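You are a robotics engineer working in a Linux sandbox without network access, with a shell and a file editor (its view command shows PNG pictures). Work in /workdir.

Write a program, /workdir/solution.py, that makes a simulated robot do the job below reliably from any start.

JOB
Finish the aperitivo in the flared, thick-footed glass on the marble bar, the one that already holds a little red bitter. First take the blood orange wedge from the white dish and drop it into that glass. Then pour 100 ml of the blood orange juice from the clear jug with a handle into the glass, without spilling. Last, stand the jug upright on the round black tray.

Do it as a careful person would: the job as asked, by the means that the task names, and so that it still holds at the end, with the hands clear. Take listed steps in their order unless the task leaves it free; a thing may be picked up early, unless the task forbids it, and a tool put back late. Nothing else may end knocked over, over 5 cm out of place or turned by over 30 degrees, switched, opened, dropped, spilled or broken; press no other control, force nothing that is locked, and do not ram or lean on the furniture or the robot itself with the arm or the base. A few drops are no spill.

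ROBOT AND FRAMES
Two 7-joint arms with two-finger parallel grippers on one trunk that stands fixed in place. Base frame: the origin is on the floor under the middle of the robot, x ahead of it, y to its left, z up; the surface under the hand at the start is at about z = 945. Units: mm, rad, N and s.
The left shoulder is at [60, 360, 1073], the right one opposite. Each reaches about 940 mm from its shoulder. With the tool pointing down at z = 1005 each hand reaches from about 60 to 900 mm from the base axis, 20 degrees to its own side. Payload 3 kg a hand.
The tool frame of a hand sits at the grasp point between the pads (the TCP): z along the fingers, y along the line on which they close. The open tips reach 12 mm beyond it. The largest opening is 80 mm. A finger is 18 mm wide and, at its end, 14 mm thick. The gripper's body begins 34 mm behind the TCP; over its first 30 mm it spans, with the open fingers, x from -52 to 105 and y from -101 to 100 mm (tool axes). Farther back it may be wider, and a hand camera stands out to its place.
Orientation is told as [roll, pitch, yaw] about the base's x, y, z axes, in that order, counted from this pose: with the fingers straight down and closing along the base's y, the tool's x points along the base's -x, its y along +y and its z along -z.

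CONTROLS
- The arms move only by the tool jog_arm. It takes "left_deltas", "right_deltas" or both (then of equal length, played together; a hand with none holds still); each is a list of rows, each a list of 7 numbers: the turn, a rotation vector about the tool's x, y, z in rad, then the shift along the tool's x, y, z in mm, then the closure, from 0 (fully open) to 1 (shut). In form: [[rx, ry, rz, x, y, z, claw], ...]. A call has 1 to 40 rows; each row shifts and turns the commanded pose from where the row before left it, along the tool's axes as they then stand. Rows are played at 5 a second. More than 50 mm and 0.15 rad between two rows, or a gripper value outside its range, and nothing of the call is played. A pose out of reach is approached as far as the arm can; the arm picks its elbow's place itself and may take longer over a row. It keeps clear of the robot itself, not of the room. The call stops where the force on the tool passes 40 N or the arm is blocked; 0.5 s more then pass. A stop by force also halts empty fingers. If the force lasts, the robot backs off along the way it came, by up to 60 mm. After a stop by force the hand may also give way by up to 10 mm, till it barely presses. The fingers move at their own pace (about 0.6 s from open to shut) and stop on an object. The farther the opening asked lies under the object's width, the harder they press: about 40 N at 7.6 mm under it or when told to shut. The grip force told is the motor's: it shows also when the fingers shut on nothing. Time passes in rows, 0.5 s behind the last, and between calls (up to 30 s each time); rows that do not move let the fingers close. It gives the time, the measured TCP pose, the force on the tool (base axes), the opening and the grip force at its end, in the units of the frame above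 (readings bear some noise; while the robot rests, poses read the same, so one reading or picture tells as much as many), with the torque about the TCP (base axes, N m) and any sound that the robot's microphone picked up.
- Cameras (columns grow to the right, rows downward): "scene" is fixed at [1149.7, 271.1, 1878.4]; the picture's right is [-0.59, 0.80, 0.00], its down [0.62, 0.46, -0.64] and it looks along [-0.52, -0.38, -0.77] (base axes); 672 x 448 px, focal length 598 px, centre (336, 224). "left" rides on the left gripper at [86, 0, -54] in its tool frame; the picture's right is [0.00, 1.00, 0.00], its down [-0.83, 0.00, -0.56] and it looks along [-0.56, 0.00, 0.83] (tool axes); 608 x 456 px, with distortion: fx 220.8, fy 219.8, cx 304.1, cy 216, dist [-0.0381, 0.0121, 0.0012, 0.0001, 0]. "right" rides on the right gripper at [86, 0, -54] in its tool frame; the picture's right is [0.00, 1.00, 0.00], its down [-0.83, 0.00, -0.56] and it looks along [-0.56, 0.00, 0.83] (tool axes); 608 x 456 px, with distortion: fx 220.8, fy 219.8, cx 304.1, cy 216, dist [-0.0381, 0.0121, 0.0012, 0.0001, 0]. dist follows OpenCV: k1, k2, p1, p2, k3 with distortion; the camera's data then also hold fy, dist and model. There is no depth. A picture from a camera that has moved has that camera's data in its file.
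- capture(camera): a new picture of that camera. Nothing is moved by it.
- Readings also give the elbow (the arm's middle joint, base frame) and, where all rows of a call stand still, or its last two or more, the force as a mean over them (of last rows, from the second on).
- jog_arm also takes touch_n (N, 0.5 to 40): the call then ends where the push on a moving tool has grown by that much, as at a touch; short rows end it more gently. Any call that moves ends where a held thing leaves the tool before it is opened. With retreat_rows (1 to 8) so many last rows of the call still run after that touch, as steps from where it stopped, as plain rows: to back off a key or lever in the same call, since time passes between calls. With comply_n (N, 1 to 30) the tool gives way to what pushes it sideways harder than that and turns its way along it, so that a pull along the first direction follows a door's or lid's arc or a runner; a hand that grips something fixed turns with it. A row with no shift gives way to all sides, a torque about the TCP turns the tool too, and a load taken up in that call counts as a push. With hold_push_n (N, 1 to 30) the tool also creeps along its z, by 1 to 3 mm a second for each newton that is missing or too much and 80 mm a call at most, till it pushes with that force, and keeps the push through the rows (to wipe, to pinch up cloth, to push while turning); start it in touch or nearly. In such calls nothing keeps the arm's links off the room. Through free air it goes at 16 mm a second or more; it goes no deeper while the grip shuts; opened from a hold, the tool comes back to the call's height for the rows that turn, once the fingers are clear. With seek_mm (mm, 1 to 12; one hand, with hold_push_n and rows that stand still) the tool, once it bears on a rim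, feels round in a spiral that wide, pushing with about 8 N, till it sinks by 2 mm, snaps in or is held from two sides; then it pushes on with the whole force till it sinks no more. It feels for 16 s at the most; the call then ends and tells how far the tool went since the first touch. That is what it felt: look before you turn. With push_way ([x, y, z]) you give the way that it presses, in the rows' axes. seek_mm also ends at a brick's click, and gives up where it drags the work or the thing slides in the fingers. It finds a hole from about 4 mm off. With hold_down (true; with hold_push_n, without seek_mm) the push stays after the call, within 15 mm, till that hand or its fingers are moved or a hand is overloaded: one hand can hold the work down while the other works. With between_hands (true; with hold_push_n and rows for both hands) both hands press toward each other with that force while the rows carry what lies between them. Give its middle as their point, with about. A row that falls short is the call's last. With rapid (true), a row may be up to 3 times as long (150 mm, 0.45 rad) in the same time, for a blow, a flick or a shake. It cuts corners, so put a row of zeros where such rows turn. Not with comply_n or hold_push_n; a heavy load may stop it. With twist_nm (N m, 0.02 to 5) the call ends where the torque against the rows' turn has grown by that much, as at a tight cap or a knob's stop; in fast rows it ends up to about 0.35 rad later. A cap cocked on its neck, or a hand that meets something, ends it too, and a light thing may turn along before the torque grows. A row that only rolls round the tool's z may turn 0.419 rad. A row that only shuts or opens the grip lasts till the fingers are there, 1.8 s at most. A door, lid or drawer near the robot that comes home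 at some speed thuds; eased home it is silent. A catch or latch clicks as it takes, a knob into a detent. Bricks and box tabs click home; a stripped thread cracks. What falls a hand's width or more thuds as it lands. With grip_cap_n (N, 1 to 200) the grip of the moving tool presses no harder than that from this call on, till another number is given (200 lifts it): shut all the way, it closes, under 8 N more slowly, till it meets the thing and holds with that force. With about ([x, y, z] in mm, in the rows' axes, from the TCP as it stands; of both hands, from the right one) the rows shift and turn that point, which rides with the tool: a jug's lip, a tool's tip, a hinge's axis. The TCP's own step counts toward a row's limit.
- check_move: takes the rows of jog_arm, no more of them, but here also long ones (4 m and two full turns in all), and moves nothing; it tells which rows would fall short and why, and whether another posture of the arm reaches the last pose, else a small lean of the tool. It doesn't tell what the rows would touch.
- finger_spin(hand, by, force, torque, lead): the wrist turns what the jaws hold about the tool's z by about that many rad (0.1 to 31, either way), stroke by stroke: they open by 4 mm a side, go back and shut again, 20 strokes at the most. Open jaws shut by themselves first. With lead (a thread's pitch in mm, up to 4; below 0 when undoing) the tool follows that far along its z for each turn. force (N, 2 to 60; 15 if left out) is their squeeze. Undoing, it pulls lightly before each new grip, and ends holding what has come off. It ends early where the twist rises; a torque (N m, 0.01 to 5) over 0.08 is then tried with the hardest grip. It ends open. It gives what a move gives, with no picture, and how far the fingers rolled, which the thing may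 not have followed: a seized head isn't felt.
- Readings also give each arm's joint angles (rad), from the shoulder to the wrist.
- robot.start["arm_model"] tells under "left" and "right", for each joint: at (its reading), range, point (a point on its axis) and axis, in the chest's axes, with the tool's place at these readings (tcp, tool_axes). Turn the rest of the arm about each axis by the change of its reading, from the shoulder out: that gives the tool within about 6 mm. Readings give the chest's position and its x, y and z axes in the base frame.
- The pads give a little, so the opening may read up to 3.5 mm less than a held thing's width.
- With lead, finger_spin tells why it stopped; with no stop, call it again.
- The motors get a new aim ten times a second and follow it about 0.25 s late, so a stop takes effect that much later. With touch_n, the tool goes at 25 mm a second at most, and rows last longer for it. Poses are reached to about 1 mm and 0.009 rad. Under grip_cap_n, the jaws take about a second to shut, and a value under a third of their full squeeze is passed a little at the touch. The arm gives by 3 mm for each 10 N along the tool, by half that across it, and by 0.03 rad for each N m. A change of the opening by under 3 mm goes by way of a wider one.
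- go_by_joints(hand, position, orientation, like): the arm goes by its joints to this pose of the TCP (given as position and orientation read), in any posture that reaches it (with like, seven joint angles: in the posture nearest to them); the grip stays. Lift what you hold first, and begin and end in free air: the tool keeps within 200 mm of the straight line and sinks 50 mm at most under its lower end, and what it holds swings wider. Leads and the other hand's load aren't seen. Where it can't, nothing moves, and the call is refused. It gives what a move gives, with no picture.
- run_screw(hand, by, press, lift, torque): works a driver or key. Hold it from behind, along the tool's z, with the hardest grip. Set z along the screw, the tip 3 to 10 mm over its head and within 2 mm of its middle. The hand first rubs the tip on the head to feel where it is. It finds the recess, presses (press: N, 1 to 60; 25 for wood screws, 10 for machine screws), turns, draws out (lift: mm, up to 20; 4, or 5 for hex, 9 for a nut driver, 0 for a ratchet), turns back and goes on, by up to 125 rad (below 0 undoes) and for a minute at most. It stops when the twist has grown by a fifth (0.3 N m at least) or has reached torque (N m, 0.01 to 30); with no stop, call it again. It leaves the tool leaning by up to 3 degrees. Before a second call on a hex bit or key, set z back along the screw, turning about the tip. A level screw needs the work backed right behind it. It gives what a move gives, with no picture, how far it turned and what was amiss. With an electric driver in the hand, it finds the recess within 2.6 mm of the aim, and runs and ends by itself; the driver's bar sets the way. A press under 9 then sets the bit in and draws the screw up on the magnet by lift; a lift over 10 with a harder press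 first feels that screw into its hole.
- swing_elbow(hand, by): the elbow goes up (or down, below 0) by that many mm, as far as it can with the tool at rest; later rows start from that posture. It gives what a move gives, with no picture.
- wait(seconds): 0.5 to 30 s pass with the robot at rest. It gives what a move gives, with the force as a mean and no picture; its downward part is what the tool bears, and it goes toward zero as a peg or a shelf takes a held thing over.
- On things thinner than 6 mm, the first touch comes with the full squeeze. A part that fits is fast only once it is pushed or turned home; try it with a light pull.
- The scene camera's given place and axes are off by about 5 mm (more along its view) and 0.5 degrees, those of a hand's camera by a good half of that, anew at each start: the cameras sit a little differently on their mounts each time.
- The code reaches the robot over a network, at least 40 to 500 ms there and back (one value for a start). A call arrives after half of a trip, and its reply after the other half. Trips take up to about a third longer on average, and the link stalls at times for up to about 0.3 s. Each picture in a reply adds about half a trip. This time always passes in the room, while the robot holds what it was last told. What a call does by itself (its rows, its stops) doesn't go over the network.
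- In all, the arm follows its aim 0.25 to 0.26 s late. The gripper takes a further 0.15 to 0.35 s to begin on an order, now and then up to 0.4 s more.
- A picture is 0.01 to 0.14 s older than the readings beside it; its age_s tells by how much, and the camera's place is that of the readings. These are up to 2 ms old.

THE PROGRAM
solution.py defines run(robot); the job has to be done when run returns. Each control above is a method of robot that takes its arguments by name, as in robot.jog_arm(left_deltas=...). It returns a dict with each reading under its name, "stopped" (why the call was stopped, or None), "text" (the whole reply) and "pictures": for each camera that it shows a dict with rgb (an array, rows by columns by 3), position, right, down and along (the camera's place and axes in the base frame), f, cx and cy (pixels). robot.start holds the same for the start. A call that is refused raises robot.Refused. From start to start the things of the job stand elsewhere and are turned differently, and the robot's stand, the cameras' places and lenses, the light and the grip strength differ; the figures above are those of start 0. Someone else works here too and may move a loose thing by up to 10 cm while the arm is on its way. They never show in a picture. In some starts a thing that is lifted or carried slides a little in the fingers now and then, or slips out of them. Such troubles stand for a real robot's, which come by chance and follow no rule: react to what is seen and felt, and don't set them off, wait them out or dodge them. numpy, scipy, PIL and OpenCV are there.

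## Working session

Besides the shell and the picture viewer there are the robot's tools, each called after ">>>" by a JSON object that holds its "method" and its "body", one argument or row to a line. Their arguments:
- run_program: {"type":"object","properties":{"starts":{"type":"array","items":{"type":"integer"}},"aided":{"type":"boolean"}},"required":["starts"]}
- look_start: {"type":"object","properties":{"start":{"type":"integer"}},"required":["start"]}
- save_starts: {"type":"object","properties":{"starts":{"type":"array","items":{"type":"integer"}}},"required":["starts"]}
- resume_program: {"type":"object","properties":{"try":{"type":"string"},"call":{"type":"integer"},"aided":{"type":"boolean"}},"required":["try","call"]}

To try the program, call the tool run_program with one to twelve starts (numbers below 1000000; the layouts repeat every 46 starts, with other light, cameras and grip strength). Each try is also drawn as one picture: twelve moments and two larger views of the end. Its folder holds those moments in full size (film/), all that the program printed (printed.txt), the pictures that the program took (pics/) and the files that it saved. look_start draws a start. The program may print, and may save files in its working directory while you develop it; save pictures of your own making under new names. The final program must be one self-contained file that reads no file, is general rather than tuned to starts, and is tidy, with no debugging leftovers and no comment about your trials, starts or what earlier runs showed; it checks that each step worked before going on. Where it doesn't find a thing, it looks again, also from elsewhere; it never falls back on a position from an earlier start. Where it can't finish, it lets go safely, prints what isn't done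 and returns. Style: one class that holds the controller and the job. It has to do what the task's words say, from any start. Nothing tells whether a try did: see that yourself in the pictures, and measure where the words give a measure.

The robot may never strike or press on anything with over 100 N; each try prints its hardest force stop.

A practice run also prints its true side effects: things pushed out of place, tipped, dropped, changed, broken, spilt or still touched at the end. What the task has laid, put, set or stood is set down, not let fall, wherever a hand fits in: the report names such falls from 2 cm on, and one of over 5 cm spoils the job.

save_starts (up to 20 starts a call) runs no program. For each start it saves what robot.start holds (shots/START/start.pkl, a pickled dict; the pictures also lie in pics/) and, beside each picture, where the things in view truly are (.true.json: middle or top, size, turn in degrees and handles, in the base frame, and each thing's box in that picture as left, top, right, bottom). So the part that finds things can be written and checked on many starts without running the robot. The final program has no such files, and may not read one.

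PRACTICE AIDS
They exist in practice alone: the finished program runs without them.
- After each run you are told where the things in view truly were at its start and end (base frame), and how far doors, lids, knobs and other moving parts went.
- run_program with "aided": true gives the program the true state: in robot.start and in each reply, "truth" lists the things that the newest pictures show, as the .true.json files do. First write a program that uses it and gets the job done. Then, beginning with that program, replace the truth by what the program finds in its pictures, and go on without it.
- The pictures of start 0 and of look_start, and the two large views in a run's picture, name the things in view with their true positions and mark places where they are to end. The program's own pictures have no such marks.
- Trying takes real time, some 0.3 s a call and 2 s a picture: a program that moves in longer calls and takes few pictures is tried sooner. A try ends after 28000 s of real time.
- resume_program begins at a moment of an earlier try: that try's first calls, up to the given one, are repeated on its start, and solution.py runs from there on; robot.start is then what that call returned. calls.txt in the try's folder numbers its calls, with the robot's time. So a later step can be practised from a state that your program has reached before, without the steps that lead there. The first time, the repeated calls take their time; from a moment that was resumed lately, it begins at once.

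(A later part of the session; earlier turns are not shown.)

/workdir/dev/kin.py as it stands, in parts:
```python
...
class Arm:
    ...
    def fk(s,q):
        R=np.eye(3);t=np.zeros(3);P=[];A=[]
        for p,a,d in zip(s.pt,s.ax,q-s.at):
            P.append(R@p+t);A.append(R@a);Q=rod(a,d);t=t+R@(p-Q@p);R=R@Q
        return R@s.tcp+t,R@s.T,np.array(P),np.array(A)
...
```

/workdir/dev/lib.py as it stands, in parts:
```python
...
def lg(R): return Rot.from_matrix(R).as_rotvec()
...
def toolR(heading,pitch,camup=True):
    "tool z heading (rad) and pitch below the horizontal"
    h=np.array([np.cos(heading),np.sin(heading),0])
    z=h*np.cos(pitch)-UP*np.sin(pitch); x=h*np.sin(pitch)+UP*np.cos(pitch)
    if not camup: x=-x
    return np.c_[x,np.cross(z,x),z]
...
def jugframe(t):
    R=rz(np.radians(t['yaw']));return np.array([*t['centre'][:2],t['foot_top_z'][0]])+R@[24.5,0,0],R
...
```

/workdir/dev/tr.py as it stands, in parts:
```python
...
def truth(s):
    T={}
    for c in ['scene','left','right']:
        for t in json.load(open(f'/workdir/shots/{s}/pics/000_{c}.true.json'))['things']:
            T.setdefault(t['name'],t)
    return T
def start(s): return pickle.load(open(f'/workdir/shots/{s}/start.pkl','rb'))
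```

View /workdir/dev/a.png

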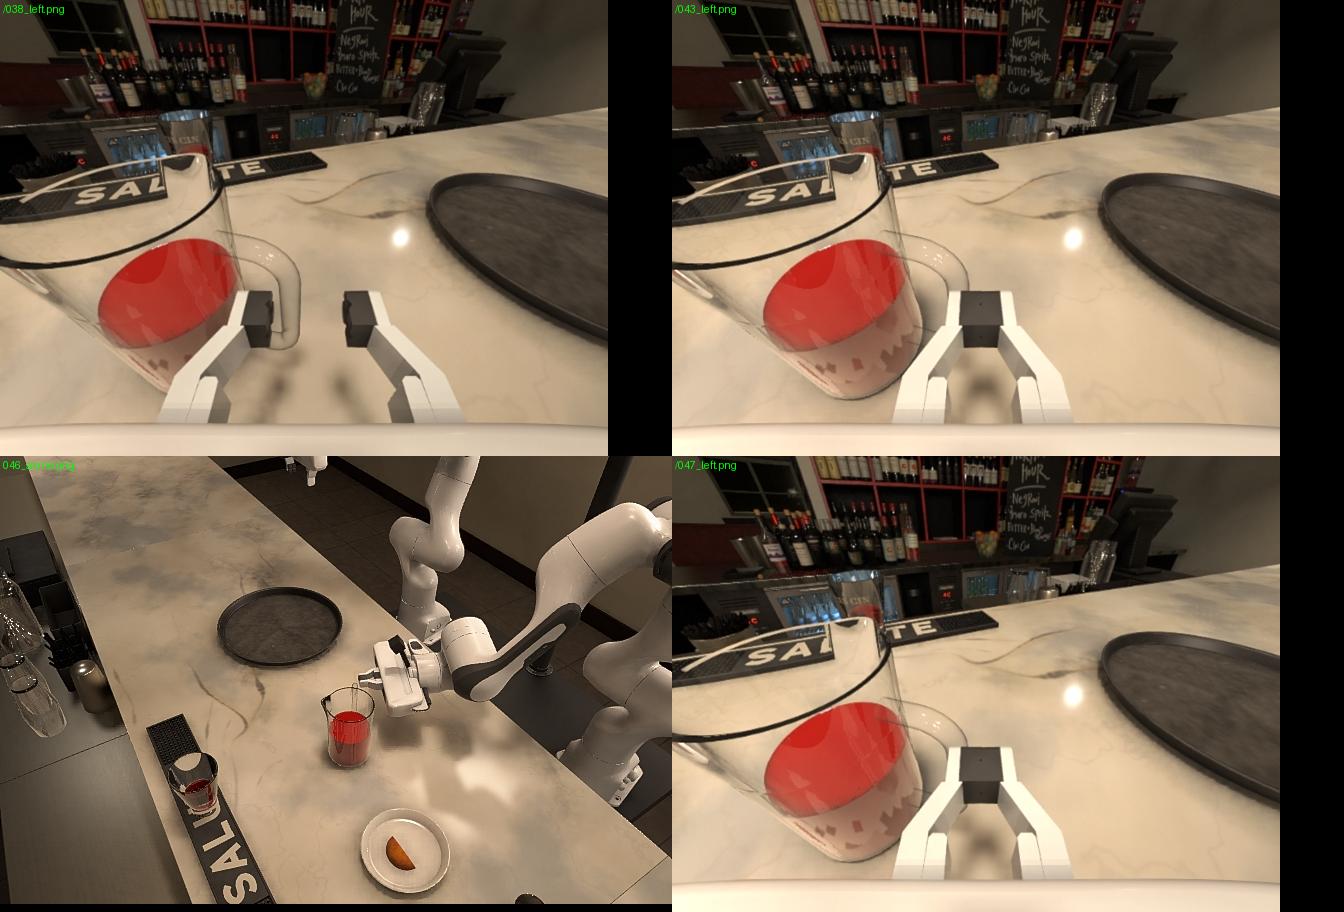

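```bash
cd /workdir; ls; ls dev; cat dev/lib.py; cat dev/kin.py; cat dev/e7.py; ls runs | tail -20
```

```text
dev
pics
runs
shots
solution.py
start0
a.png
b.png
c.png
crop.py
e1.py
e2.py
e3.py
e4.py
e5.py
e6.py
e7.py
geo1.py
kin.py
lib.py
m0.png
m1.png
m2.png
m3.png
mont.py
reachB.py
tr.py
import numpy as np, cv2, pickle, time
from scipy.spatial.transform import Rotation as Rot
R0=np.diag([-1.,1,-1])
UP=np.array([0,0,1.])
def rv(v): return Rot.from_rotvec(v).as_matrix()
def lg(R): return Rot.from_matrix(R).as_rotvec()
def rz(a): return rv([0,0,a])
def toolR(heading,pitch,camup=True):
    "tool z heading (rad) and pitch below the horizontal"
    h=np.array([np.cos(heading),np.sin(heading),0])
    z=h*np.cos(pitch)-UP*np.sin(pitch); x=h*np.sin(pitch)+UP*np.cos(pitch)
    if not camup: x=-x
    return np.c_[x,np.cross(z,x),z]
CAM=np.array([86,0,-54.])
def project(c,P):
    d=np.asarray(P,float)-c['position']
    z=d@c['along'];x=d@c['right']/z;y=d@c['down']/z
    if 'dist' in c:
        k1,k2,p1,p2,k3=c['dist'];r2=x*x+y*y;g=1+r2*(k1+r2*(k2+r2*k3))
        x,y=x*g+2*p1*x*y+p2*(r2+2*x*x),y*g+p1*(r2+2*y*y)+2*p2*x*y
    return np.stack([c['f']*x+c['cx'],c.get('fy',c['f'])*y+c['cy']],-1)
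class B:
    def __init__(s,robot):
        s.r=robot;s.last=robot.start;s.claw={'left':0,'right':0};s.truth={};s.note(robot.start);s.n=0
    def note(s,o):
        if 'left_position' in o: s.last=o
        t=o.get('truth')
        if t:
            if isinstance(t,dict): t=t.get('things',t)
            for k in t: s.truth[k['name']]=k
        return o
    def pose(s,h):
        return np.array(s.last[h+'_position'],float),Rot.from_euler('xyz',s.last[h+'_orientation']).as_matrix()@R0
    def rows(s,h,way,mm=40,rad=0.12,claw=None,start=None):
        p,R=start or s.pose(h);out=[]
        if claw is None: claw=s.claw[h]
        for q,Q in way:
            q=np.array(q,float);w=lg(R.T@Q);n=max(1,int(np.ceil(max(np.linalg.norm(q-p)/mm,np.linalg.norm(w)/rad))))
            d=(q-p)/n
            for i in range(n):
                out.append([*map(float,w/n),*map(float,R.T@d),claw]);R=R@rv(w/n)
            p=q
        return out
    def jog(s,h,rows,**k):
        for i in range(0,len(rows),40):
            o=s.note(s.r.jog_arm(**{h+'_deltas':rows[i:i+40]},**k))
            if o['stopped']: print('STOPPED',o['stopped']);break
        return o
    def go(s,h,p,R,mm=40,rad=0.12,**k):
        o=s.jog(h,s.rows(h,[(p,R)],mm,rad),**k)
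        q,Q=s.pose(h);print('t',o['time'],h,'go',np.round(p),'err',np.round(q-p,1),np.round(lg(Q@R.T),3),'q',o[h+'_joint angles'],'F',o[h+'_contact_force'],o[h+'_moment'],'open',o[h+'_opening'],o[h+'_finger_force'])
        return o
    def gj(s,h,p,R,like=None):
        k={} if like is None else {'like':list(map(float,like))}
        o=s.note(s.r.go_by_joints(hand=h,position=list(map(float,p)),orientation=list(map(float,Rot.from_matrix(R@R0).as_euler('xyz'))),**k))
        q,Q=s.pose(h);print('t',o['time'],h,'gj',np.round(p),'err',np.round(q-p,1),np.round(lg(Q@R.T),3),'q',o[h+'_joint angles'],o['stopped'])
        return o
    def grip(s,h,c,**k):
        s.claw[h]=c
        o=s.jog(h,[[0,0,0,0,0,0,c]]*3,**k);print('grip',o[h+'_opening'],o[h+'_finger_force'],o[h+'_contact_force'],o[h+'_moment']);return o
    def cap(s,c,tag=''):
        o=s.note(s.r.capture(camera=c));s.n+=1
        pickle.dump(dict(pic=o['pictures'][c],truth=dict(s.truth),state={k:v for k,v in s.last.items() if k not in('pictures','text')}),open(f'c{s.n:02d}_{c}{tag}.pkl','wb'))
        return o
def jugframe(t):
    R=rz(np.radians(t['yaw']));return np.array([*t['centre'][:2],t['foot_top_z'][0]])+R@[24.5,0,0],R
def rollto(b,h,p,R,sign):
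    "go with the roll the stated way round"
    q,Q=b.pose(h);M=Q@rz(sign*1.5)
    return b.jog(h,b.rows(h,[(q,M),(p,R)]))
def rod(a,t):
    K=np.array([[0,-a[2],a[1]],[a[2],0,-a[0]],[-a[1],a[0],0]]);return np.eye(3)+np.sin(t)*K+(1-np.cos(t))*K@K
class Arm:
    def __init__(s,st,h):
        m=st['arm_model'][h];c=np.array(st['chest position'])
        s.at=np.array(m['at']);s.lo,s.hi=np.array(m['range']).T
        s.pt=np.array(m['point'])+c;s.ax=np.array(m['axis']);s.ax/=np.linalg.norm(s.ax,axis=1)[:,None]
        s.tcp=np.array(m['tcp'])+c;s.T=np.array(m['tool_axes']).T
    def fk(s,q):
        R=np.eye(3);t=np.zeros(3);P=[];A=[]
        for p,a,d in zip(s.pt,s.ax,q-s.at):
            P.append(R@p+t);A.append(R@a);Q=rod(a,d);t=t+R@(p-Q@p);R=R@Q
        return R@s.tcp+t,R@s.T,np.array(P),np.array(A)
    def ik(s,p,R,q,it=60,m=0.05):
        q=np.array(q,float)
        for i in range(it):
            x,X,P,A=s.fk(q);e=np.r_[(p-x)/300,lg(R@X.T)];n=np.linalg.norm(e)
            if n<1e-3: break
            J=np.vstack([np.cross(A,x-P).T/300,A.T]);e*=min(1,.4/n)
            for k in range(2):
                d=J.T@np.linalg.solve(J@J.T+2e-3*np.eye(6),e)
                bad=((q+d>s.hi-m)|(q+d<s.lo+m))
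                if not bad.any() or k: break
                J=J*~bad
            q=np.clip(q+d,s.lo+m,s.hi-m)
        return q,n*300
def run(robot):
    b=B(robot)
    p,R=b.pose('right');b.go('right',[450,-400,1350],R)
    h='left';first=True
    def tj(tag):
        b.cap('scene',tag);t=b.truth['juice jug'];print('   JUG',tag,t['centre'],t['yaw'],t['tilt'],t.get('handles'),t['foot_top_z'])
    for (z,beta,last) in [(85,80,0),(100,80,0),(106,80,1)]:
        print('==== grasp',z,beta)
        t=b.truth['juice jug'];c,J=jugframe(t);hd=np.radians(t['yaw']-beta)
        R=toolR(hd,0);g=c+J@[-89,0,z];pre=g-R[:,2]*50
        b.claw[h]=.6
        if first: rollto(b,h,pre+[0,0,100],R,1);first=False
        b.go(h,pre,R);b.cap(h,'pre');b.go(h,g-R[:,2]*20,R,mm=15);b.go(h,g,R,mm=3,touch_n=4);tj('touch');b.grip(h,1);b.cap(h,'held');tj('held')
        b.go(h,g+[0,0,50],R,mm=6)
        tj('lift');b.cap(h,'lift')
        if last: break
        b.go(h,g+[0,0,15],R,mm=8);b.go(h,g,R,mm=3,touch_n=15);b.grip(h,.6);b.go(h,pre,R,mm=15);tj('down')
004_start0
005_start0
006_start0
007_start0
008_start1
008_start10
008_start11
008_start12
008_start2
008_start3
008_start4
008_start5
008_start6
008_start7
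008_start8
008_start9
009_start1
009_start12
009_start2
010_start2
```

View /workdir/start0/pics/000_scene.png

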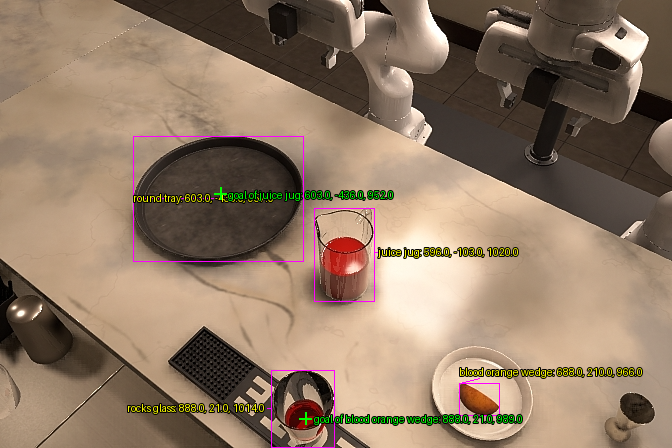

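```bash
cd /workdir/dev; cat tr.py; cat > k1.py <<'E'
exec(open('lib.py').read());exec(open('kin.py').read())
from tr import *
np.set_printoptions(precision=2,suppress=True,linewidth=200)
st=start(2)
for h in('left','right'):
    A=Arm(st,h);print(h,A.at,A.lo,A.hi);print(A.pt,A.ax)
    print(A.fk(np.array(st[h+'_joint angles']))[:2],st[h+'_position'],st[h+'_joint angles'])
    print(A.fk(np.zeros(7)))
seen=set()
for s in range(46):
    t=truth(s);j=t['juice jug'];c,J=jugframe(j)
    print(s,'jug',c[:2].round(),j['yaw'],'glass',t['rocks glass']['centre'][:2] if 'rocks glass' in t else None,'tray',t['round tray']['centre'][:2] if 'round tray' in t else None,'wedge',t['blood orange wedge']['centre'][:2] if 'blood orange wedge' in t else None, t['blood orange wedge']['yaw'] if 'blood orange wedge' in t else None)
E
python k1.py; cat ../runs/010_start2/printed.txt | head -30
```

```text
import json,pickle,numpy as np
def truth(s):
    T={}
    for c in ['scene','left','right']:
        for t in json.load(open(f'/workdir/shots/{s}/pics/000_{c}.true.json'))['things']:
            T.setdefault(t['name'],t)
    return T
def start(s): return pickle.load(open(f'/workdir/shots/{s}/start.pkl','rb'))
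left [ 0.   -0.26  0.12  1.75  0.03  1.65  0.12] [-2.86 -1.73 -2.86  0.1  -2.86 -0.58 -3.65] [2.86 1.73 2.86 3.04 2.86 3.12 2.08]
[[  60.   360.  1073.1]
 [  60.   360.  1073.1]
 [ -21.7  360.2 1378.4]
 [  57.5  350.5 1399.5]
 [ 430.9  304.3 1512.3]
 [ 430.9  304.3 1512.3]
 [ 518.3  294.  1405.3]] [[ 0.    0.   -1.  ]
 [ 0.    1.    0.  ]
 [ 0.26 -0.   -0.97]
 [ 0.11  0.99  0.03]
 [-0.99  0.12 -0.08]
 [ 0.12  0.99  0.  ]
 [ 0.    0.    1.  ]]
(array([ 518.06,  294.08, 1305.4 ]), array([[-1., -0., -0.],
       [-0.,  1., -0.],
       [ 0., -0., -1.]])) [518.2, 293.9, 1305.2] [0.003, -0.262, 0.115, 1.751, 0.03, 1.651, 0.117]
(array([ -27.95,  360.  , 1980.09]), array([[ 1.,  0.,  0.],
       [-0.,  1., -0.],
       [-0.,  0.,  1.]]), array([[  60.  ,  360.  , 1073.1 ],
       [  60.  ,  360.  , 1073.1 ],
       [  59.99,  359.98, 1389.14],
       [ 142.53,  360.  , 1389.05],
       [  60.04,  360.05, 1773.08],
       [  60.04,  360.05, 1773.08],
       [ -27.96,  360.  , 1880.09]]), array([[ 0.,  0., -1.],
       [ 0.,  1.,  0.],
       [-0., -0., -1.],
       [ 0.,  1.,  0.],
       [-0., -0., -1.],
       [ 0.,  1.,  0.],
       [-0.,  0., -1.]]))
right [ 0.32 -0.25  0.16  1.72  0.04  1.67  0.47] [-2.86 -1.73 -2.86  0.1  -2.86 -0.58 -3.65] [2.86 1.73 2.86 3.04 2.86 3.12 2.08]
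[[  60.  -360.  1073.1]
 [  60.  -360.  1073.1]
 [ -14.2 -384.6 1379.3]
 [  56.8 -347.6 1399.4]
 [ 388.2 -173.8 1518.7]
 [ 388.2 -173.8 1518.7]
 [ 466.4 -133.6 1411.7]] [[ 0.    0.    1.  ]
 [-0.31  0.95  0.  ]
 [-0.23 -0.08  0.97]
 [-0.45  0.89 -0.04]
 [ 0.89  0.45  0.1 ]
 [-0.46  0.89  0.  ]
 [-0.    0.   -1.  ]]
(array([ 466.16, -133.72, 1311.44]), array([[-1.,  0., -0.],
       [ 0.,  1., -0.],
       [ 0., -0., -1.]])) [466.4, -133.7, 1311.6] [0.321, -0.25, 0.155, 1.721, 0.038, 1.669, 0.475]
(array([ -27.86, -360.03, 1980.06]), array([[ 1.,  0.,  0.],
       [-0.,  1., -0.],
       [-0.,  0.,  1.]]), array([[  60.  , -360.  , 1073.1 ],
       [  60.  , -360.  , 1073.1 ],
       [  59.99, -359.97, 1389.12],
       [ 142.54, -359.99, 1389.05],
       [  60.07, -360.04, 1773.06],
       [  60.07, -360.04, 1773.06],
       [ -27.86, -360.03, 1880.06]]), array([[ 0.,  0.,  1.],
       [-0.,  1.,  0.],
       [ 0., -0.,  1.],
       [ 0.,  1.,  0.],
       [ 0., -0.,  1.],
       [ 0.,  1.,  0.],
       [ 0., -0.,  1.]]))
0 jug [ 620. -100.] 6.0 glass [888.0, 21.0] tray [603.0, -436.0] wedge [688.0, 210.0] -90.0
1 jug [486. 103.] 58.0 glass [888.0, 21.0] tray [563.0, -376.0] wedge [627.0, 265.0] -90.0
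2 jug [622.  98.] 50.0 glass [938.0, 71.0] tray [553.0, -372.0] wedge [677.0, 346.0] -90.0
3 jug [ 781. -178.] 88.0 glass [888.0, -29.0] tray [542.0, -528.0] wedge [626.0, 84.0] -90.0
4 jug [713.  50.] -90.0 glass [888.0, 71.0] tray [621.0, -300.0] wedge [488.0, 260.0] -90.0
5 jug [624. 148.] 106.0 glass [888.0, 21.0] tray [551.0, -206.0] wedge [627.0, 327.0] -90.0
6 jug [ 655. -103.] -105.0 glass [888.0, 21.0] tray [477.0, -423.0] wedge [668.0, 210.0] -90.0
7 jug [660. -15.] -141.0 glass [838.0, -29.0] tray [497.0, -434.0] wedge [577.0, 220.0] -90.0
8 jug [669.   4.] 78.0 glass [888.0, 21.0] tray [483.0, -294.0] wedge [474.0, 210.0] -90.0
9 jug [543. 263.] 120.0 glass [888.0, 71.0] tray [607.0, -109.0] wedge [626.0, 445.0] -90.0
10 jug [650. -40.] -22.0 glass [888.0, 21.0] tray [490.0, -309.0] wedge [486.0, 210.0] -90.0
11 jug [718. 102.] 50.0 glass [888.0, 71.0] tray [498.0, -337.0] wedge [626.0, 361.0] -90.0
12 jug [514.  98.] 68.0 glass [888.0, 21.0] tray [479.0, -436.0] wedge [626.0, 293.0] -90.0
13 jug [ 489. -122.] -47.0 glass [888.0, 71.0] tray [570.0, -481.0] wedge [627.0, 79.0] -90.0
14 jug [ 495. -106.] 15.0 glass [838.0, -29.0] tray [415.0, -412.0] wedge [534.0, 160.0] -90.0
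15 jug [712.  92.] 88.0 glass [888.0, 21.0] tray [528.0, -338.0] wedge [626.0, 246.0] -90.0
16 jug [585.   1.] 129.0 glass [888.0, -29.0] tray [484.0, -470.0] wedge [564.0, 160.0] -90.0
17 jug [495. -42.] -113.0 glass [888.0, 71.0] tray [514.0, -423.0] wedge [626.0, 302.0] -90.0
18 jug [434. -80.] -165.0 glass [838.0, 21.0] tray [446.0, -377.0] wedge [539.0, 210.0] -90.0
19 jug [698. 168.] -159.0 glass [888.0, 71.0] tray [466.0, -282.0] wedge [627.0, 428.0] -90.0
20 jug [661. 100.] -78.0 glass [838.0, 71.0] tray [567.0, -307.0] wedge [493.0, 260.0] -90.0
21 jug [663.  88.] -122.0 glass [888.0, 71.0] tray [549.0, -263.0] wedge [627.0, 346.0] -90.0
22 jug [733. -76.] 66.0 glass [888.0, -29.0] tray [573.0, -504.0] wedge [549.0, 160.0] -90.0
23 jug [ 586. -122.] -2.0 glass [888.0, 21.0] tray [561.0, -478.0] wedge [626.0, 142.0] -90.0
24 jug [651. 123.] -7.0 glass [888.0, -29.0] tray [546.0, -196.0] wedge [626.0, 344.0] -90.0
25 jug [ 522. -127.] -140.0 glass [838.0, 71.0] tray [421.0, -421.0] wedge [577.0, 78.0] -90.0
26 jug [510. -16.] -115.0 glass [888.0, 21.0] tray [552.0, -386.0] wedge [474.0, 210.0] -90.0
27 jug [ 544. -131.] -114.0 glass [838.0, -29.0] tray [525.0, -526.0] wedge [577.0, 69.0] -90.0
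28 jug [509.  74.] 1.0 glass [888.0, 21.0] tray [571.0, -367.0] wedge [707.0, 210.0] -90.0
29 jug [654.  52.] -162.0 glass [838.0, 71.0] tray [422.0, -267.0] wedge [576.0, 219.0] -90.0
30 jug [616. 224.] 137.0 glass [888.0, 21.0] tray [564.0, -312.0] wedge [627.0, 385.0] -90.0
31 jug [534.   8.] -37.0 glass [888.0, 21.0] tray [612.0, -364.0] wedge [627.0, 286.0] -90.0
32 jug [605.  35.] -172.0 glass [888.0, 21.0] tray [533.0, -256.0] wedge [626.0, 366.0] -90.0
33 jug [735. -11.] -8.0 glass [888.0, 71.0] tray [522.0, -395.0] wedge [626.0, 295.0] -90.0
34 jug [ 689. -252.] -34.0 glass [888.0, 21.0] tray [570.0, -539.0] wedge [626.0, 21.0] -90.0
35 jug [422.  60.] 18.0 glass [838.0, 71.0] tray [541.0, -274.0] wedge [622.0, 260.0] -90.0
36 jug [502. 143.] 165.0 glass [938.0, 71.0] tray [652.0, -363.0] wedge [677.0, 400.0] -90.0
37 jug [559.  44.] 178.0 glass [838.0, 21.0] tray [421.0, -315.0] wedge [645.0, 210.0] -90.0
38 jug [547. -81.] -88.0 glass [838.0, 71.0] tray [416.0, -379.0] wedge [576.0, 224.0] -90.0
39 jug [565.  -6.] 82.0 glass [938.0, 71.0] tray [618.0, -393.0] wedge [677.0, 210.0] -90.0
40 jug [ 495. -133.] 44.0 glass [888.0, -29.0] tray [525.0, -484.0] wedge [525.0, 160.0] -90.0
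41 jug [ 665. -260.] -131.0 glass [888.0, -29.0] tray [570.0, -563.0] wedge [626.0, -3.0] -90.0
42 jug [644. -42.] 48.0 glass [838.0, 21.0] tray [562.0, -397.0] wedge [576.0, 143.0] -90.0
43 jug [549.  21.] 153.0 glass [838.0, 21.0] tray [448.0, -417.0] wedge [647.0, 210.0] -90.0
44 jug [ 695. -118.] 17.0 glass [888.0, 21.0] tray [594.0, -463.0] wedge [626.0, 40.0] -90.0
45 jug [549.  38.] -121.0 glass [888.0, 71.0] tray [553.0, -377.0] wedge [488.0, 260.0] -90.0
t 2.0 right go [ 450 -400 1350] err [ 1.3  0.8 -0.3] [0.004 0.    0.   ] q [0.155, -0.428, -0.18, 1.777, -0.072, 1.785, -0.024] F [0.2, -0.1, -1.0] [-0.02, 0.01, 0.02] open 80.0 0.0
==== grasp 85 80
t 11.1 left go [ 521.   55. 1030.] err [ 2.5 12.  81.4] [-0.05   0.073  0.08 ] q [1.792, -0.698, -1.208, 2.588, -2.857, 0.859, -0.763] F [-1.6, 0.1, -0.6] [0.04, 0.02, 0.0] open 31.8 0.0
t 12.0 left go [ 547.   40. 1030.] err [-23.7  23.5  76. ] [-0.041  0.078  0.08 ] q [1.768, -0.611, -1.18, 2.578, -2.855, 0.841, -0.684] F [0.5, -0.2, -0.4] [-0.02, 0.02, 0.03] open 31.8 0.1
t 15.7 left go [ 565.   30. 1030.] err [-33.2  16.9  49.5] [-0.01   0.088  0.08 ] q [1.803, -0.382, -1.189, 2.531, -2.857, 0.829, -0.49] F [-0.4, 0.2, -1.0] [-0.01, 0.0, 0.02] open 31.8 0.2
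   JUG touch [606.0, 79.0, 1020.0] 50.0 0 [[566.0, 31.0, 1027.0]] [945.0, 1095.0]
grip 0.0 17.6 [-0.1, -0.5, 0.0] [-0.01, 0.03, 0.02]
   JUG held [606.0, 79.0, 1020.0] 50.0 0 [[566.0, 31.0, 1027.0]] [945.0, 1095.0]
t 18.3 left go [ 565.   30. 1080.] err [-32.1  15.   -0.5] [-0.002  0.082  0.081] q [1.827, -0.387, -1.21, 2.525, -2.855, 0.834, -0.51] F [-0.5, -0.1, 0.2] [-0.03, -0.03, 0.03] open 0.0 17.8
   JUG lift [606.0, 79.0, 1020.0] 50.0 0 [[566.0, 31.0, 1027.0]] [945.0, 1095.0]
t 19.5 left go [ 565.   30. 1045.] err [-29.5  11.4  30.5] [-0.001  0.075  0.082] q [1.798, -0.3, -1.175, 2.512, -2.861, 0.833, -0.426] F [-0.1, 0.3, 0.7] [-0.04, 0.0, -0.02] open 0.0 18.3
t 20.6 left go [ 565.   30. 1030.] err [-27.8   9.7  39.2] [0.006 0.07  0.088] q [1.747, -0.22, -1.119, 2.505, -2.854, 0.833, -0.36] F [0.4, -0.3, -0.5] [-0.01, -0.01, 0.01] open 0.0 17.9
grip 31.9 0.0 [0.6, 0.1, -0.7] [0.06, -0.01, 0.01]
t 22.9 left go [ 521.   55. 1030.] err [ 13.1 -15.6  36.6] [0.001 0.063 0.089] q [1.649, -0.176, -1.016, 2.512, -2.857, 0.841, -0.305] F [0.4, -0.8, -0.9] [0.01, -0.01, 0.01] open 31.9 0.0
   JUG down [606.0, 79.0, 1020.0] 50.0 0 [[566.0, 31.0, 1027.0]] [945.0, 1095.0]
==== grasp 100 80
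t 23.8 left go [ 521.   55. 1045.] err [ 11.6 -15.1  20.4] [0.001 0.063 0.088] q [1.525, -0.15, -0.89, 2.515, -2.857, 0.838, -0.272] F [-0.2, -0.2, 0.3] [0.02, 0.02, 0.0] open 31.9 0.1
t 24.6 left go [ 547.   40. 1045.] err [-14.   -1.3  19.3] [0.001 0.063 0.089] q [1.459, -0.129, -0.82, 2.512, -2.854, 0.836, -0.253] F [0.0, 0.9, 0.6] [-0.04, -0.01, -0.02] open 31.9 0.1
t 25.8 left go [ 565.   30. 1045.] err [-28.2   6.5  17.3] [0.004 0.051 0.089] q [1.154, -0.084, -0.511, 2.501, -2.859, 0.84, -0.204] F [0.6, 0.1, 0.7] [0.01, 0.03, 0.0] open 31.9 0.0
   JUG touch [606.0, 79.0, 1020.0] 50.0 0 [[566.0, 31.0, 1027.0]] [945.0, 1095.0]
grip 0.0 18.2 [-0.1, -0.5, 0.2] [0.0, -0.03, 0.0]
   JUG held [606.0, 79.0, 1020.0] 50.0 0 [[566.0, 31.0, 1027.0]] [945.0, 1095.0]
t 28.6 left go [ 565.   30. 1095.] err [-25.2   4.8 -27.5] [0.004 0.051 0.09 ] q [1.152, -0.084, -0.511, 2.487, -2.855, 0.824, -0.209] F [0.3, 0.7, 0.9] [0.0, 0.01, 0.0] open 0.0 18.2
   JUG lift [606.0, 79.0, 1020.0] 50.0 0 [[566.0, 31.0, 1027.0]] [945.0, 1095.0]
t 29.5 left go [ 565.   30. 1060.] err [-23.1   3.3   7.5] [0.006 0.038 0.089] q [1.152, -0.075, -0.511, 2.482, -2.859, 0.836, -0.209] F [0.3, -0.5, 0.5] [-0.01, 0.0, -0.01] open 0.0 18.2
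t 30.5 left go [ 565.   30. 1045.] err [-22.1   1.5  19.7] [0.005 0.042 0.089] q [1.152, -0.063, -0.51, 2.477, -2.857, 0.838, -0.201] F [-0.4, 0.3, 0.5] [0.0, 0.02, -0.02] open 0.0 18.0
grip 32.0 0.1 [0.3, 0.1, -0.1] [0.04, 0.01, -0.01]
t 32.8 left go [ 521.   55. 1045.] err [ 19.8 -22.2  18.7] [0.005 0.042 0.089] q [0.906, -0.059, -0.264, 2.482, -2.857, 0.838, -0.187] F [-0.9, 1.0, -0.4] [-0.02, -0.03, -0.01] open 32.0 0.0
   JUG down [606.0, 79.0, 1020.0] 50.0 0 [[566.0, 31.0, 1027.0]] [945.0, 1095.0]
==== grasp 106 80
```

```bash
cd /workdir/dev; cat > kin2.py <<'E'
LO=np.array([-2.862,-1.728,-2.862,.105,-2.862,-.576,-3.648]);HI=np.array([2.862,1.728,2.862,3.037,2.862,3.124,2.077])
def Ry_(a):
    a=np.asarray(a,float);c,s,o=np.cos(a),np.sin(a),np.zeros_like(a)
    return np.stack([np.stack([c,o,s],-1),np.stack([o,o+1,o],-1),np.stack([-s,o,c],-1)],-2)
def Rz_(a):
    a=np.asarray(a,float);c,s,o=np.cos(a),np.sin(a),np.zeros_like(a)
    return np.stack([np.stack([c,-s,o],-1),np.stack([s,c,o],-1),np.stack([o,o,o+1],-1)],-2)
class Arm:
    def __init__(s,h):
        s.sg=-1 if h=='left' else 1;s.S=np.array([60,-360.*s.sg,1073.1]);s.m=np.array([s.sg,1,s.sg,1,s.sg,1,s.sg])
    def fk(s,q):
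        q=np.asarray(q)*s.m
        R1=Rz_(q[...,0]);R2=R1@Ry_(q[...,1]);R3=R2@Rz_(q[...,2]);R4=R3@Ry_(q[...,3]);R5=R4@Rz_(q[...,4]);R6=R5@Ry_(q[...,5]);R7=R6@Rz_(q[...,6])
        E=s.S+R3@[82.5,0,316];W=E+R4@[-82.5,0,384];p=W+R6@[-88,0,207]
        return p,R7,E,W,(R1,R2,R3,R4,R5,R6)
    def jac(s,q):
        p,R,E,W,(R1,R2,R3,R4,R5,R6)=s.fk(q)
        A=np.array([R1[:,2],R2[:,1],R3[:,2],R4[:,1],R5[:,2],R6[:,1],R[:,2]])*s.m[:,None];P=np.array([s.S,s.S,s.S,E,W,W,p])
        return p,R,np.vstack([np.cross(A,p-P).T/300,A.T])
    def all(s,p,R,n=120):
        q7=np.linspace(LO[6],HI[6],n)*s.sg;R6=R@Rz_(-q7);D=p-s.S-R6@[-88,0,207]
        l1,l2=np.hypot(82.5,316),np.hypot(82.5,384)
        with np.errstate(invalid='ignore'):
            q4=np.arccos(((D*D).sum(1)-l1*l1-l2*l2)/(2*l1*l2))+np.arctan2(82.5,316)+np.arctan2(82.5,384)
            w=Ry_(-q4)@[82.5,0,316]+[-82.5,0,384];u=np.einsum('nji,nj->ni',R6,D);b=np.arcsin(-u[:,1]/w[:,0])
        out=[]
        for q5 in(b,np.where(b>0,np.pi,-np.pi)-b):
            q6=np.arctan2(w[:,0]*np.cos(q5),w[:,2])-np.arctan2(u[:,0],u[:,2]);q6=(q6+1.8)%(2*np.pi)-1.8
            R3=R6@Ry_(-q6)@Rz_(-q5)@Ry_(-q4)
            for g in(1,-1):
                q2=g*np.arccos(np.clip(R3[:,2,2],-1,1));q1=np.arctan2(g*R3[:,1,2],g*R3[:,0,2]);q3=np.arctan2(g*R3[:,2,1],-g*R3[:,2,0])
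                out.append(np.stack([q1,q2,q3,q4,q5,q6,q7],1)*s.m)
        Q=np.vstack(out);Q=Q[np.isfinite(Q).all(1)]
        return Q[((Q>LO)&(Q<HI)).all(1)]
    def step(s,q,p,R):
        q=np.array(q,float)
        for i in range(20):
            x,X,J=s.jac(q);e=np.r_[(p-x)/300,lg(R@X.T)]
            if np.linalg.norm(e)<5e-4: break
            q=q+J.T@np.linalg.solve(J@J.T+1e-4*np.eye(6),e)
        return q,np.linalg.norm(e)*300
def margin(Q): return np.minimum(Q-LO,HI-Q).min(-1)
E
cat > k2.py <<'E'
exec(open('lib.py').read());exec(open('kin2.py').read())
from tr import *
np.set_printoptions(precision=2,suppress=True,linewidth=200)
st=start(2);t=truth(2)['juice jug'];c,J=jugframe(t)
for h in('left','right'):
    A=Arm(h);print(A.fk(np.array(st[h+'_joint angles']))[:2],st[h+'_position'])
A=Arm('left')
for pitch in(0,15,30,45):
  for up in(True,False):
    R=toolR(np.radians(t['yaw']-80),np.radians(pitch),up);g=c+J@[-89,0,100]
    Q=A.all(g,R);p,_,E,W,_=A.fk(Q);assert abs(p-g).max()<1e-6
    ok=(E[:,2]>1100)&(W[:,2]>1030)&(abs(Q[:,2])<1.6);m=margin(Q)*ok
    print(pitch,up,len(Q),ok.sum())
    for k in np.argsort(-m)[:3]: print('   ',Q[k],m[k].round(2),E[k].round(),W[k].round())
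E
python k2.py
```

```text
(array([ 518.  ,  294.11, 1305.46]), array([[-1., -0., -0.],
       [-0.,  1., -0.],
       [ 0., -0., -1.]])) [518.2, 293.9, 1305.2]
(array([ 466.14, -133.67, 1311.51]), array([[-1.,  0., -0.],
       [ 0.,  1., -0.],
       [ 0., -0., -1.]])) [466.4, -133.7, 1311.6]Traceback (most recent call last):
  File "/workdir/dev/k2.py", line 11, in <module>
    Q=A.all(g,R);p,_,E,W,_=A.fk(Q);assert abs(p-g).max()<1e-6
                                          ~~~~~~~~~~~~^^
    return umr_maximum(a, axis, None, out, keepdims, initial, where)
ValueError: zero-size array to reduction operation maximum which has no identity
```

```bash
cd /workdir/dev; cat > k2.py <<'E'
exec(open('lib.py').read());exec(open('kin2.py').read())
from tr import *
np.set_printoptions(precision=2,suppress=True,linewidth=200)
st=start(2);t=truth(2)['juice jug'];c,J=jugframe(t)
A=Arm('left')
p,R=A.fk(np.array(st['left_joint angles']))[:2];Q=A.all(p,R,400);print(len(Q),Q[np.argmin(abs(Q-st['left_joint angles']).sum(1))],abs(A.fk(Q)[0]-p).max())
for pitch in(0,15,30,45):
  for up in(True,False):
    R=toolR(np.radians(t['yaw']-80),np.radians(pitch),up);g=c+J@[-89,0,100]
    Q=A.all(g,R,400);p,_,E,W,_=A.fk(Q)
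    ok=(E[:,2]>1100)&(W[:,2]>1030)&(abs(Q[:,2])<1.6);m=margin(Q)*ok
    print(pitch,up,len(Q),ok.sum())
    for k in np.argsort(-m)[:3]: print('   ',Q[k],m[k].round(2),E[k].round(),W[k].round())
E
python k2.py
```

```text
295 [-0.03 -0.26  0.14  1.75  0.04  1.65  0.11] 4.547473508864641e-13
0 True 0 0
0 False 0 0
15 True 302 234
    [-0.98  1.11  1.58  2.4  -2.76  0.8  -1.37] 0.1 [ 285.  550. 1214.] [ 438.  202. 1116.]
    [ 2.16 -1.11 -1.56  2.4  -2.76  0.8  -1.37] 0.1 [ 285.  550. 1214.] [ 438.  202. 1116.]
    [ 2.16 -1.1  -1.56  2.4  -2.76  0.8  -1.35] 0.1 [ 284.  548. 1218.] [ 439.  201. 1117.]
15 False 240 178
    [-0.98  1.11  1.58  2.4  -2.76  0.8   1.78] 0.1 [ 285.  550. 1214.] [ 438.  202. 1116.]
    [ 2.16 -1.11 -1.56  2.4  -2.76  0.8   1.78] 0.1 [ 285.  550. 1214.] [ 438.  202. 1116.]
    [ 2.16 -1.1  -1.56  2.4  -2.76  0.8   1.79] 0.1 [ 284.  548. 1218.] [ 439.  201. 1117.]
30 True 543 306
    [ 2.17 -0.89 -1.55  2.32 -2.29  0.63 -1.54] 0.57 [ 265.  516. 1274.] [ 454.  195. 1151.]
    [-0.98  0.89  1.59  2.32 -2.29  0.63 -1.54] 0.57 [ 265.  516. 1274.] [ 454.  195. 1151.]
    [-0.98  0.87  1.59  2.32 -2.29  0.62 -1.52] 0.57 [ 263.  513. 1278.] [ 455.  194. 1152.]
30 False 481 266
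    [-0.99 -1.09  1.55  2.32  2.29  0.62 -1.37] 0.57 [ -23.   81. 1221.] [ 358.   49. 1133.]
    [ 2.15  1.09 -1.59  2.32  2.29  0.62 -1.37] 0.57 [ -23.   81. 1221.] [ 358.   49. 1133.]
    [ 2.15  1.11 -1.59  2.32  2.29  0.64 -1.35] 0.57 [ -25.   79. 1216.] [ 358.   50. 1132.]
45 True 531 300
    [-0.93  0.49  1.48  2.26 -1.62  0.34 -1.87] 0.78 [ 218.  436. 1349.] [ 464.  185. 1173.]
    [-0.95  0.61  1.53  2.27 -1.68  0.45 -1.88] 0.77 [ 234.  461. 1330.] [ 463.  185. 1172.]
    [-0.96  0.69  1.56  2.27 -1.72  0.52 -1.9 ] 0.77 [ 244.  478. 1315.] [ 462.  185. 1171.]
45 False 567 314
    [-0.93  0.48  1.47  2.26 -1.62  0.33  1.27] 0.78 [ 217.  434. 1350.] [ 464.  185. 1173.]
    [ 2.07  0.44 -1.4   2.26  1.53  0.2  -1.11] 0.77 [  61.  191. 1352.] [ 374.   48. 1164.]
    [-0.95  0.6   1.53  2.27 -1.68  0.44  1.26] 0.77 [ 233.  461. 1331.] [ 463.  185. 1172.]
```

```bash
cd /workdir/dev; cat > k3.py <<'E'
exec(open('lib.py').read());exec(open('kin2.py').read())
from tr import *
np.set_printoptions(precision=2,suppress=True,linewidth=200)
def best(A,g,R):
    Q=A.all(g,R,150)
    if not len(Q): return 0,None
    p,_,E,W,_=A.fk(Q)
    ok=(E[:,2]>1130)&(W[:,2]>1040)&((E[:,1]-A.S[1])*A.sg<120);m=margin(Q)*ok
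    return m.max(),Q[m.argmax()]
for s in range(46):
    t=truth(s)['juice jug'];c,J=jugframe(t);line=''
    for h in('right','left'):
        A=Arm(h);line+=' | '+h[0]
        for pitch in(0,15,30):
            m=[max(best(A,c+J@[-89,0,100],toolR(np.radians(t['yaw']-sg*78),np.radians(pitch),up))[0] for up in(True,)) for sg in(1,-1)]
            line+=' %.2f/%.2f'%tuple(m)
    print(s,c[:2].round(),t['yaw'],line)
E
python k3.py
```

```text
0 [ 620. -100.] 6.0  | r 0.89/0.61 1.17/0.62 1.14/0.65 | l 0.59/0.00 0.69/0.00 0.97/0.00
1 [486. 103.] 58.0  | r 0.73/1.08 0.73/1.06 0.76/1.03 | l 0.36/0.00 0.42/0.38 0.55/0.83
2 [622.  98.] 50.0  | r 0.96/1.07 1.06/1.17 1.08/1.15 | l 0.00/0.00 0.12/0.00 0.58/0.00
3 [ 781. -178.] 88.0  | r 0.00/0.00 0.13/0.00 0.70/0.00 | l 0.00/0.00 0.00/0.00 0.00/0.00
4 [713.  50.] -90.0  | r 0.00/0.35 0.00/0.69 0.00/0.69 | l 0.00/0.00 0.00/0.16 0.00/0.66
5 [624. 148.] 106.0  | r 0.00/0.00 0.19/0.00 0.74/0.00 | l 0.99/0.00 1.02/0.00 1.06/0.00
6 [ 655. -103.] -105.0  | r 0.00/0.85 0.00/1.06 0.00/0.99 | l 0.00/0.00 0.00/0.15 0.00/0.71
7 [660. -15.] -141.0  | r 0.00/0.00 0.00/0.00 0.00/0.00 | l 0.00/0.99 0.00/1.11 0.00/0.85
8 [669.   4.] 78.0  | r 0.45/0.00 0.60/0.00 0.93/0.00 | l 0.59/0.00 0.84/0.00 1.14/0.00
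9 [543. 263.] 120.0  | r 0.00/0.00 0.17/0.00 0.80/0.00 | l 0.72/0.62 0.72/0.79 0.75/1.01
10 [650. -40.] -22.0  | r 0.00/0.37 0.00/0.46 0.00/0.83 | l 1.00/0.57 0.99/0.77 1.02/1.11
11 [718. 102.] 50.0  | r 0.79/0.72 1.03/0.83 0.89/0.93 | l 0.00/0.00 0.11/0.00 0.63/0.00
12 [514.  98.] 68.0  | r 0.66/1.12 0.68/1.24 0.71/1.29 | l 0.49/0.00 0.56/0.00 0.62/0.69
13 [ 489. -122.] -47.0  | r 0.00/0.01 0.55/0.17 0.90/0.42 | l 0.91/0.72 0.91/0.95 0.91/0.97
14 [ 495. -106.] 15.0  | r 0.80/0.32 0.78/0.32 0.76/0.34 | l 0.00/0.00 0.12/0.00 0.60/0.00
15 [712.  92.] 88.0  | r 0.28/0.00 0.51/0.00 0.95/0.00 | l 0.65/0.00 0.98/0.00 1.15/0.00
16 [585.   1.] 129.0  | r 0.48/0.00 0.57/0.00 0.92/0.00 | l 0.00/0.00 0.00/0.00 0.00/0.00
17 [495. -42.] -113.0  | r 0.00/0.90 0.70/1.11 0.89/1.13 | l 0.00/0.00 0.00/0.09 0.79/0.55
18 [434. -80.] -165.0  | r 1.00/0.00 0.99/0.24 0.98/1.03 | l 0.00/0.82 0.00/0.83 0.00/0.85
19 [698. 168.] -159.0  | r 0.00/0.00 0.00/0.00 0.00/0.00 | l 0.00/1.03 0.00/1.04 0.00/0.92
20 [661. 100.] -78.0  | r 0.00/0.35 0.00/0.64 0.00/0.83 | l 0.00/0.22 0.00/0.34 0.75/0.72
21 [663.  88.] -122.0  | r 0.00/0.00 0.00/0.00 0.00/0.00 | l 0.00/0.61 0.00/0.71 0.00/1.00
22 [733. -76.] 66.0  | r 0.58/0.00 0.77/0.00 0.98/0.00 | l 0.32/0.00 0.67/0.00 1.00/0.00
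23 [ 586. -122.] -2.0  | r 0.72/0.45 1.10/0.46 1.13/0.48 | l 0.79/0.00 0.88/0.00 0.92/0.00
24 [651. 123.] -7.0  | r 0.00/0.61 0.00/0.72 0.00/0.85 | l 0.71/0.95 0.71/1.16 0.74/1.14
25 [ 522. -127.] -140.0  | r 0.90/0.83 1.02/1.19 1.14/1.27 | l 0.00/0.45 0.00/0.56 0.00/0.96
26 [510. -16.] -115.0  | r 0.00/0.62 0.00/0.86 0.72/0.78 | l 0.00/0.00 0.00/0.09 0.69/0.57
27 [ 544. -131.] -114.0  | r 0.00/0.95 0.00/0.96 0.83/0.98 | l 0.00/0.00 0.00/0.11 0.00/0.61
28 [509.  74.] 1.0  | r 0.00/0.61 0.00/0.65 0.00/0.69 | l 0.38/0.48 0.48/0.95 0.33/1.09
29 [654.  52.] -162.0  | r 0.00/0.00 0.00/0.00 0.00/0.00 | l 0.00/0.99 0.00/1.08 0.00/0.92
30 [616. 224.] 137.0  | r 0.46/0.00 0.67/0.00 0.65/0.00 | l 1.09/0.00 0.92/0.00 1.26/0.55
31 [534.   8.] -37.0  | r 0.00/0.00 0.00/0.12 0.00/0.57 | l 0.78/0.77 0.76/0.75 0.76/0.77
32 [605.  35.] -172.0  | r 0.85/0.00 0.95/0.00 0.88/0.00 | l 0.00/1.02 0.00/1.08 0.00/0.96
33 [735. -11.] -8.0  | r 0.00/0.99 0.00/1.04 0.00/0.92 | l 1.08/0.00 1.12/0.00 0.96/0.00
34 [ 689. -252.] -34.0  | r 0.27/0.59 0.75/0.66 1.07/0.73 | l 0.79/0.00 0.88/0.00 0.69/0.00
35 [422.  60.] 18.0  | r 0.00/0.41 0.00/0.40 1.09/0.39 | l 0.09/0.00 0.16/0.53 0.32/1.03
36 [502. 143.] 165.0  | r 1.03/0.00 1.07/0.00 0.88/0.00 | l 0.41/1.20 0.92/1.23 1.21/1.20
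37 [559.  44.] 178.0  | r 0.97/0.00 1.08/0.00 0.96/0.00 | l 0.00/1.16 0.00/1.15 0.00/1.08
38 [547. -81.] -88.0  | r 0.00/0.76 0.00/0.79 0.00/0.82 | l 0.65/0.47 0.81/0.60 0.98/0.79
39 [565.  -6.] 82.0  | r 0.45/0.79 0.55/0.94 0.70/1.12 | l 0.77/0.00 0.97/0.00 1.03/0.00
40 [ 495. -133.] 44.0  | r 0.27/0.78 0.26/0.75 0.29/0.70 | l 0.31/0.00 0.52/0.00 0.92/0.00
41 [ 665. -260.] -131.0  | r 0.00/1.06 0.00/1.04 0.00/1.27 | l 0.00/0.33 0.00/0.50 0.00/0.68
42 [644. -42.] 48.0  | r 0.76/1.12 0.77/1.23 0.80/1.27 | l 0.05/0.00 0.26/0.00 0.75/0.00
43 [549.  21.] 153.0  | r 0.96/0.00 0.97/0.00 0.96/0.00 | l 0.00/0.87 0.00/0.97 0.00/1.05
44 [ 695. -118.] 17.0  | r 1.01/0.99 1.12/0.99 1.12/1.00 | l 0.34/0.00 0.49/0.00 0.68/0.00
45 [549.  38.] -121.0  | r 0.00/0.00 0.00/0.00 0.00/0.00 | l 0.00/0.28 0.00/0.38 0.00/0.73
```

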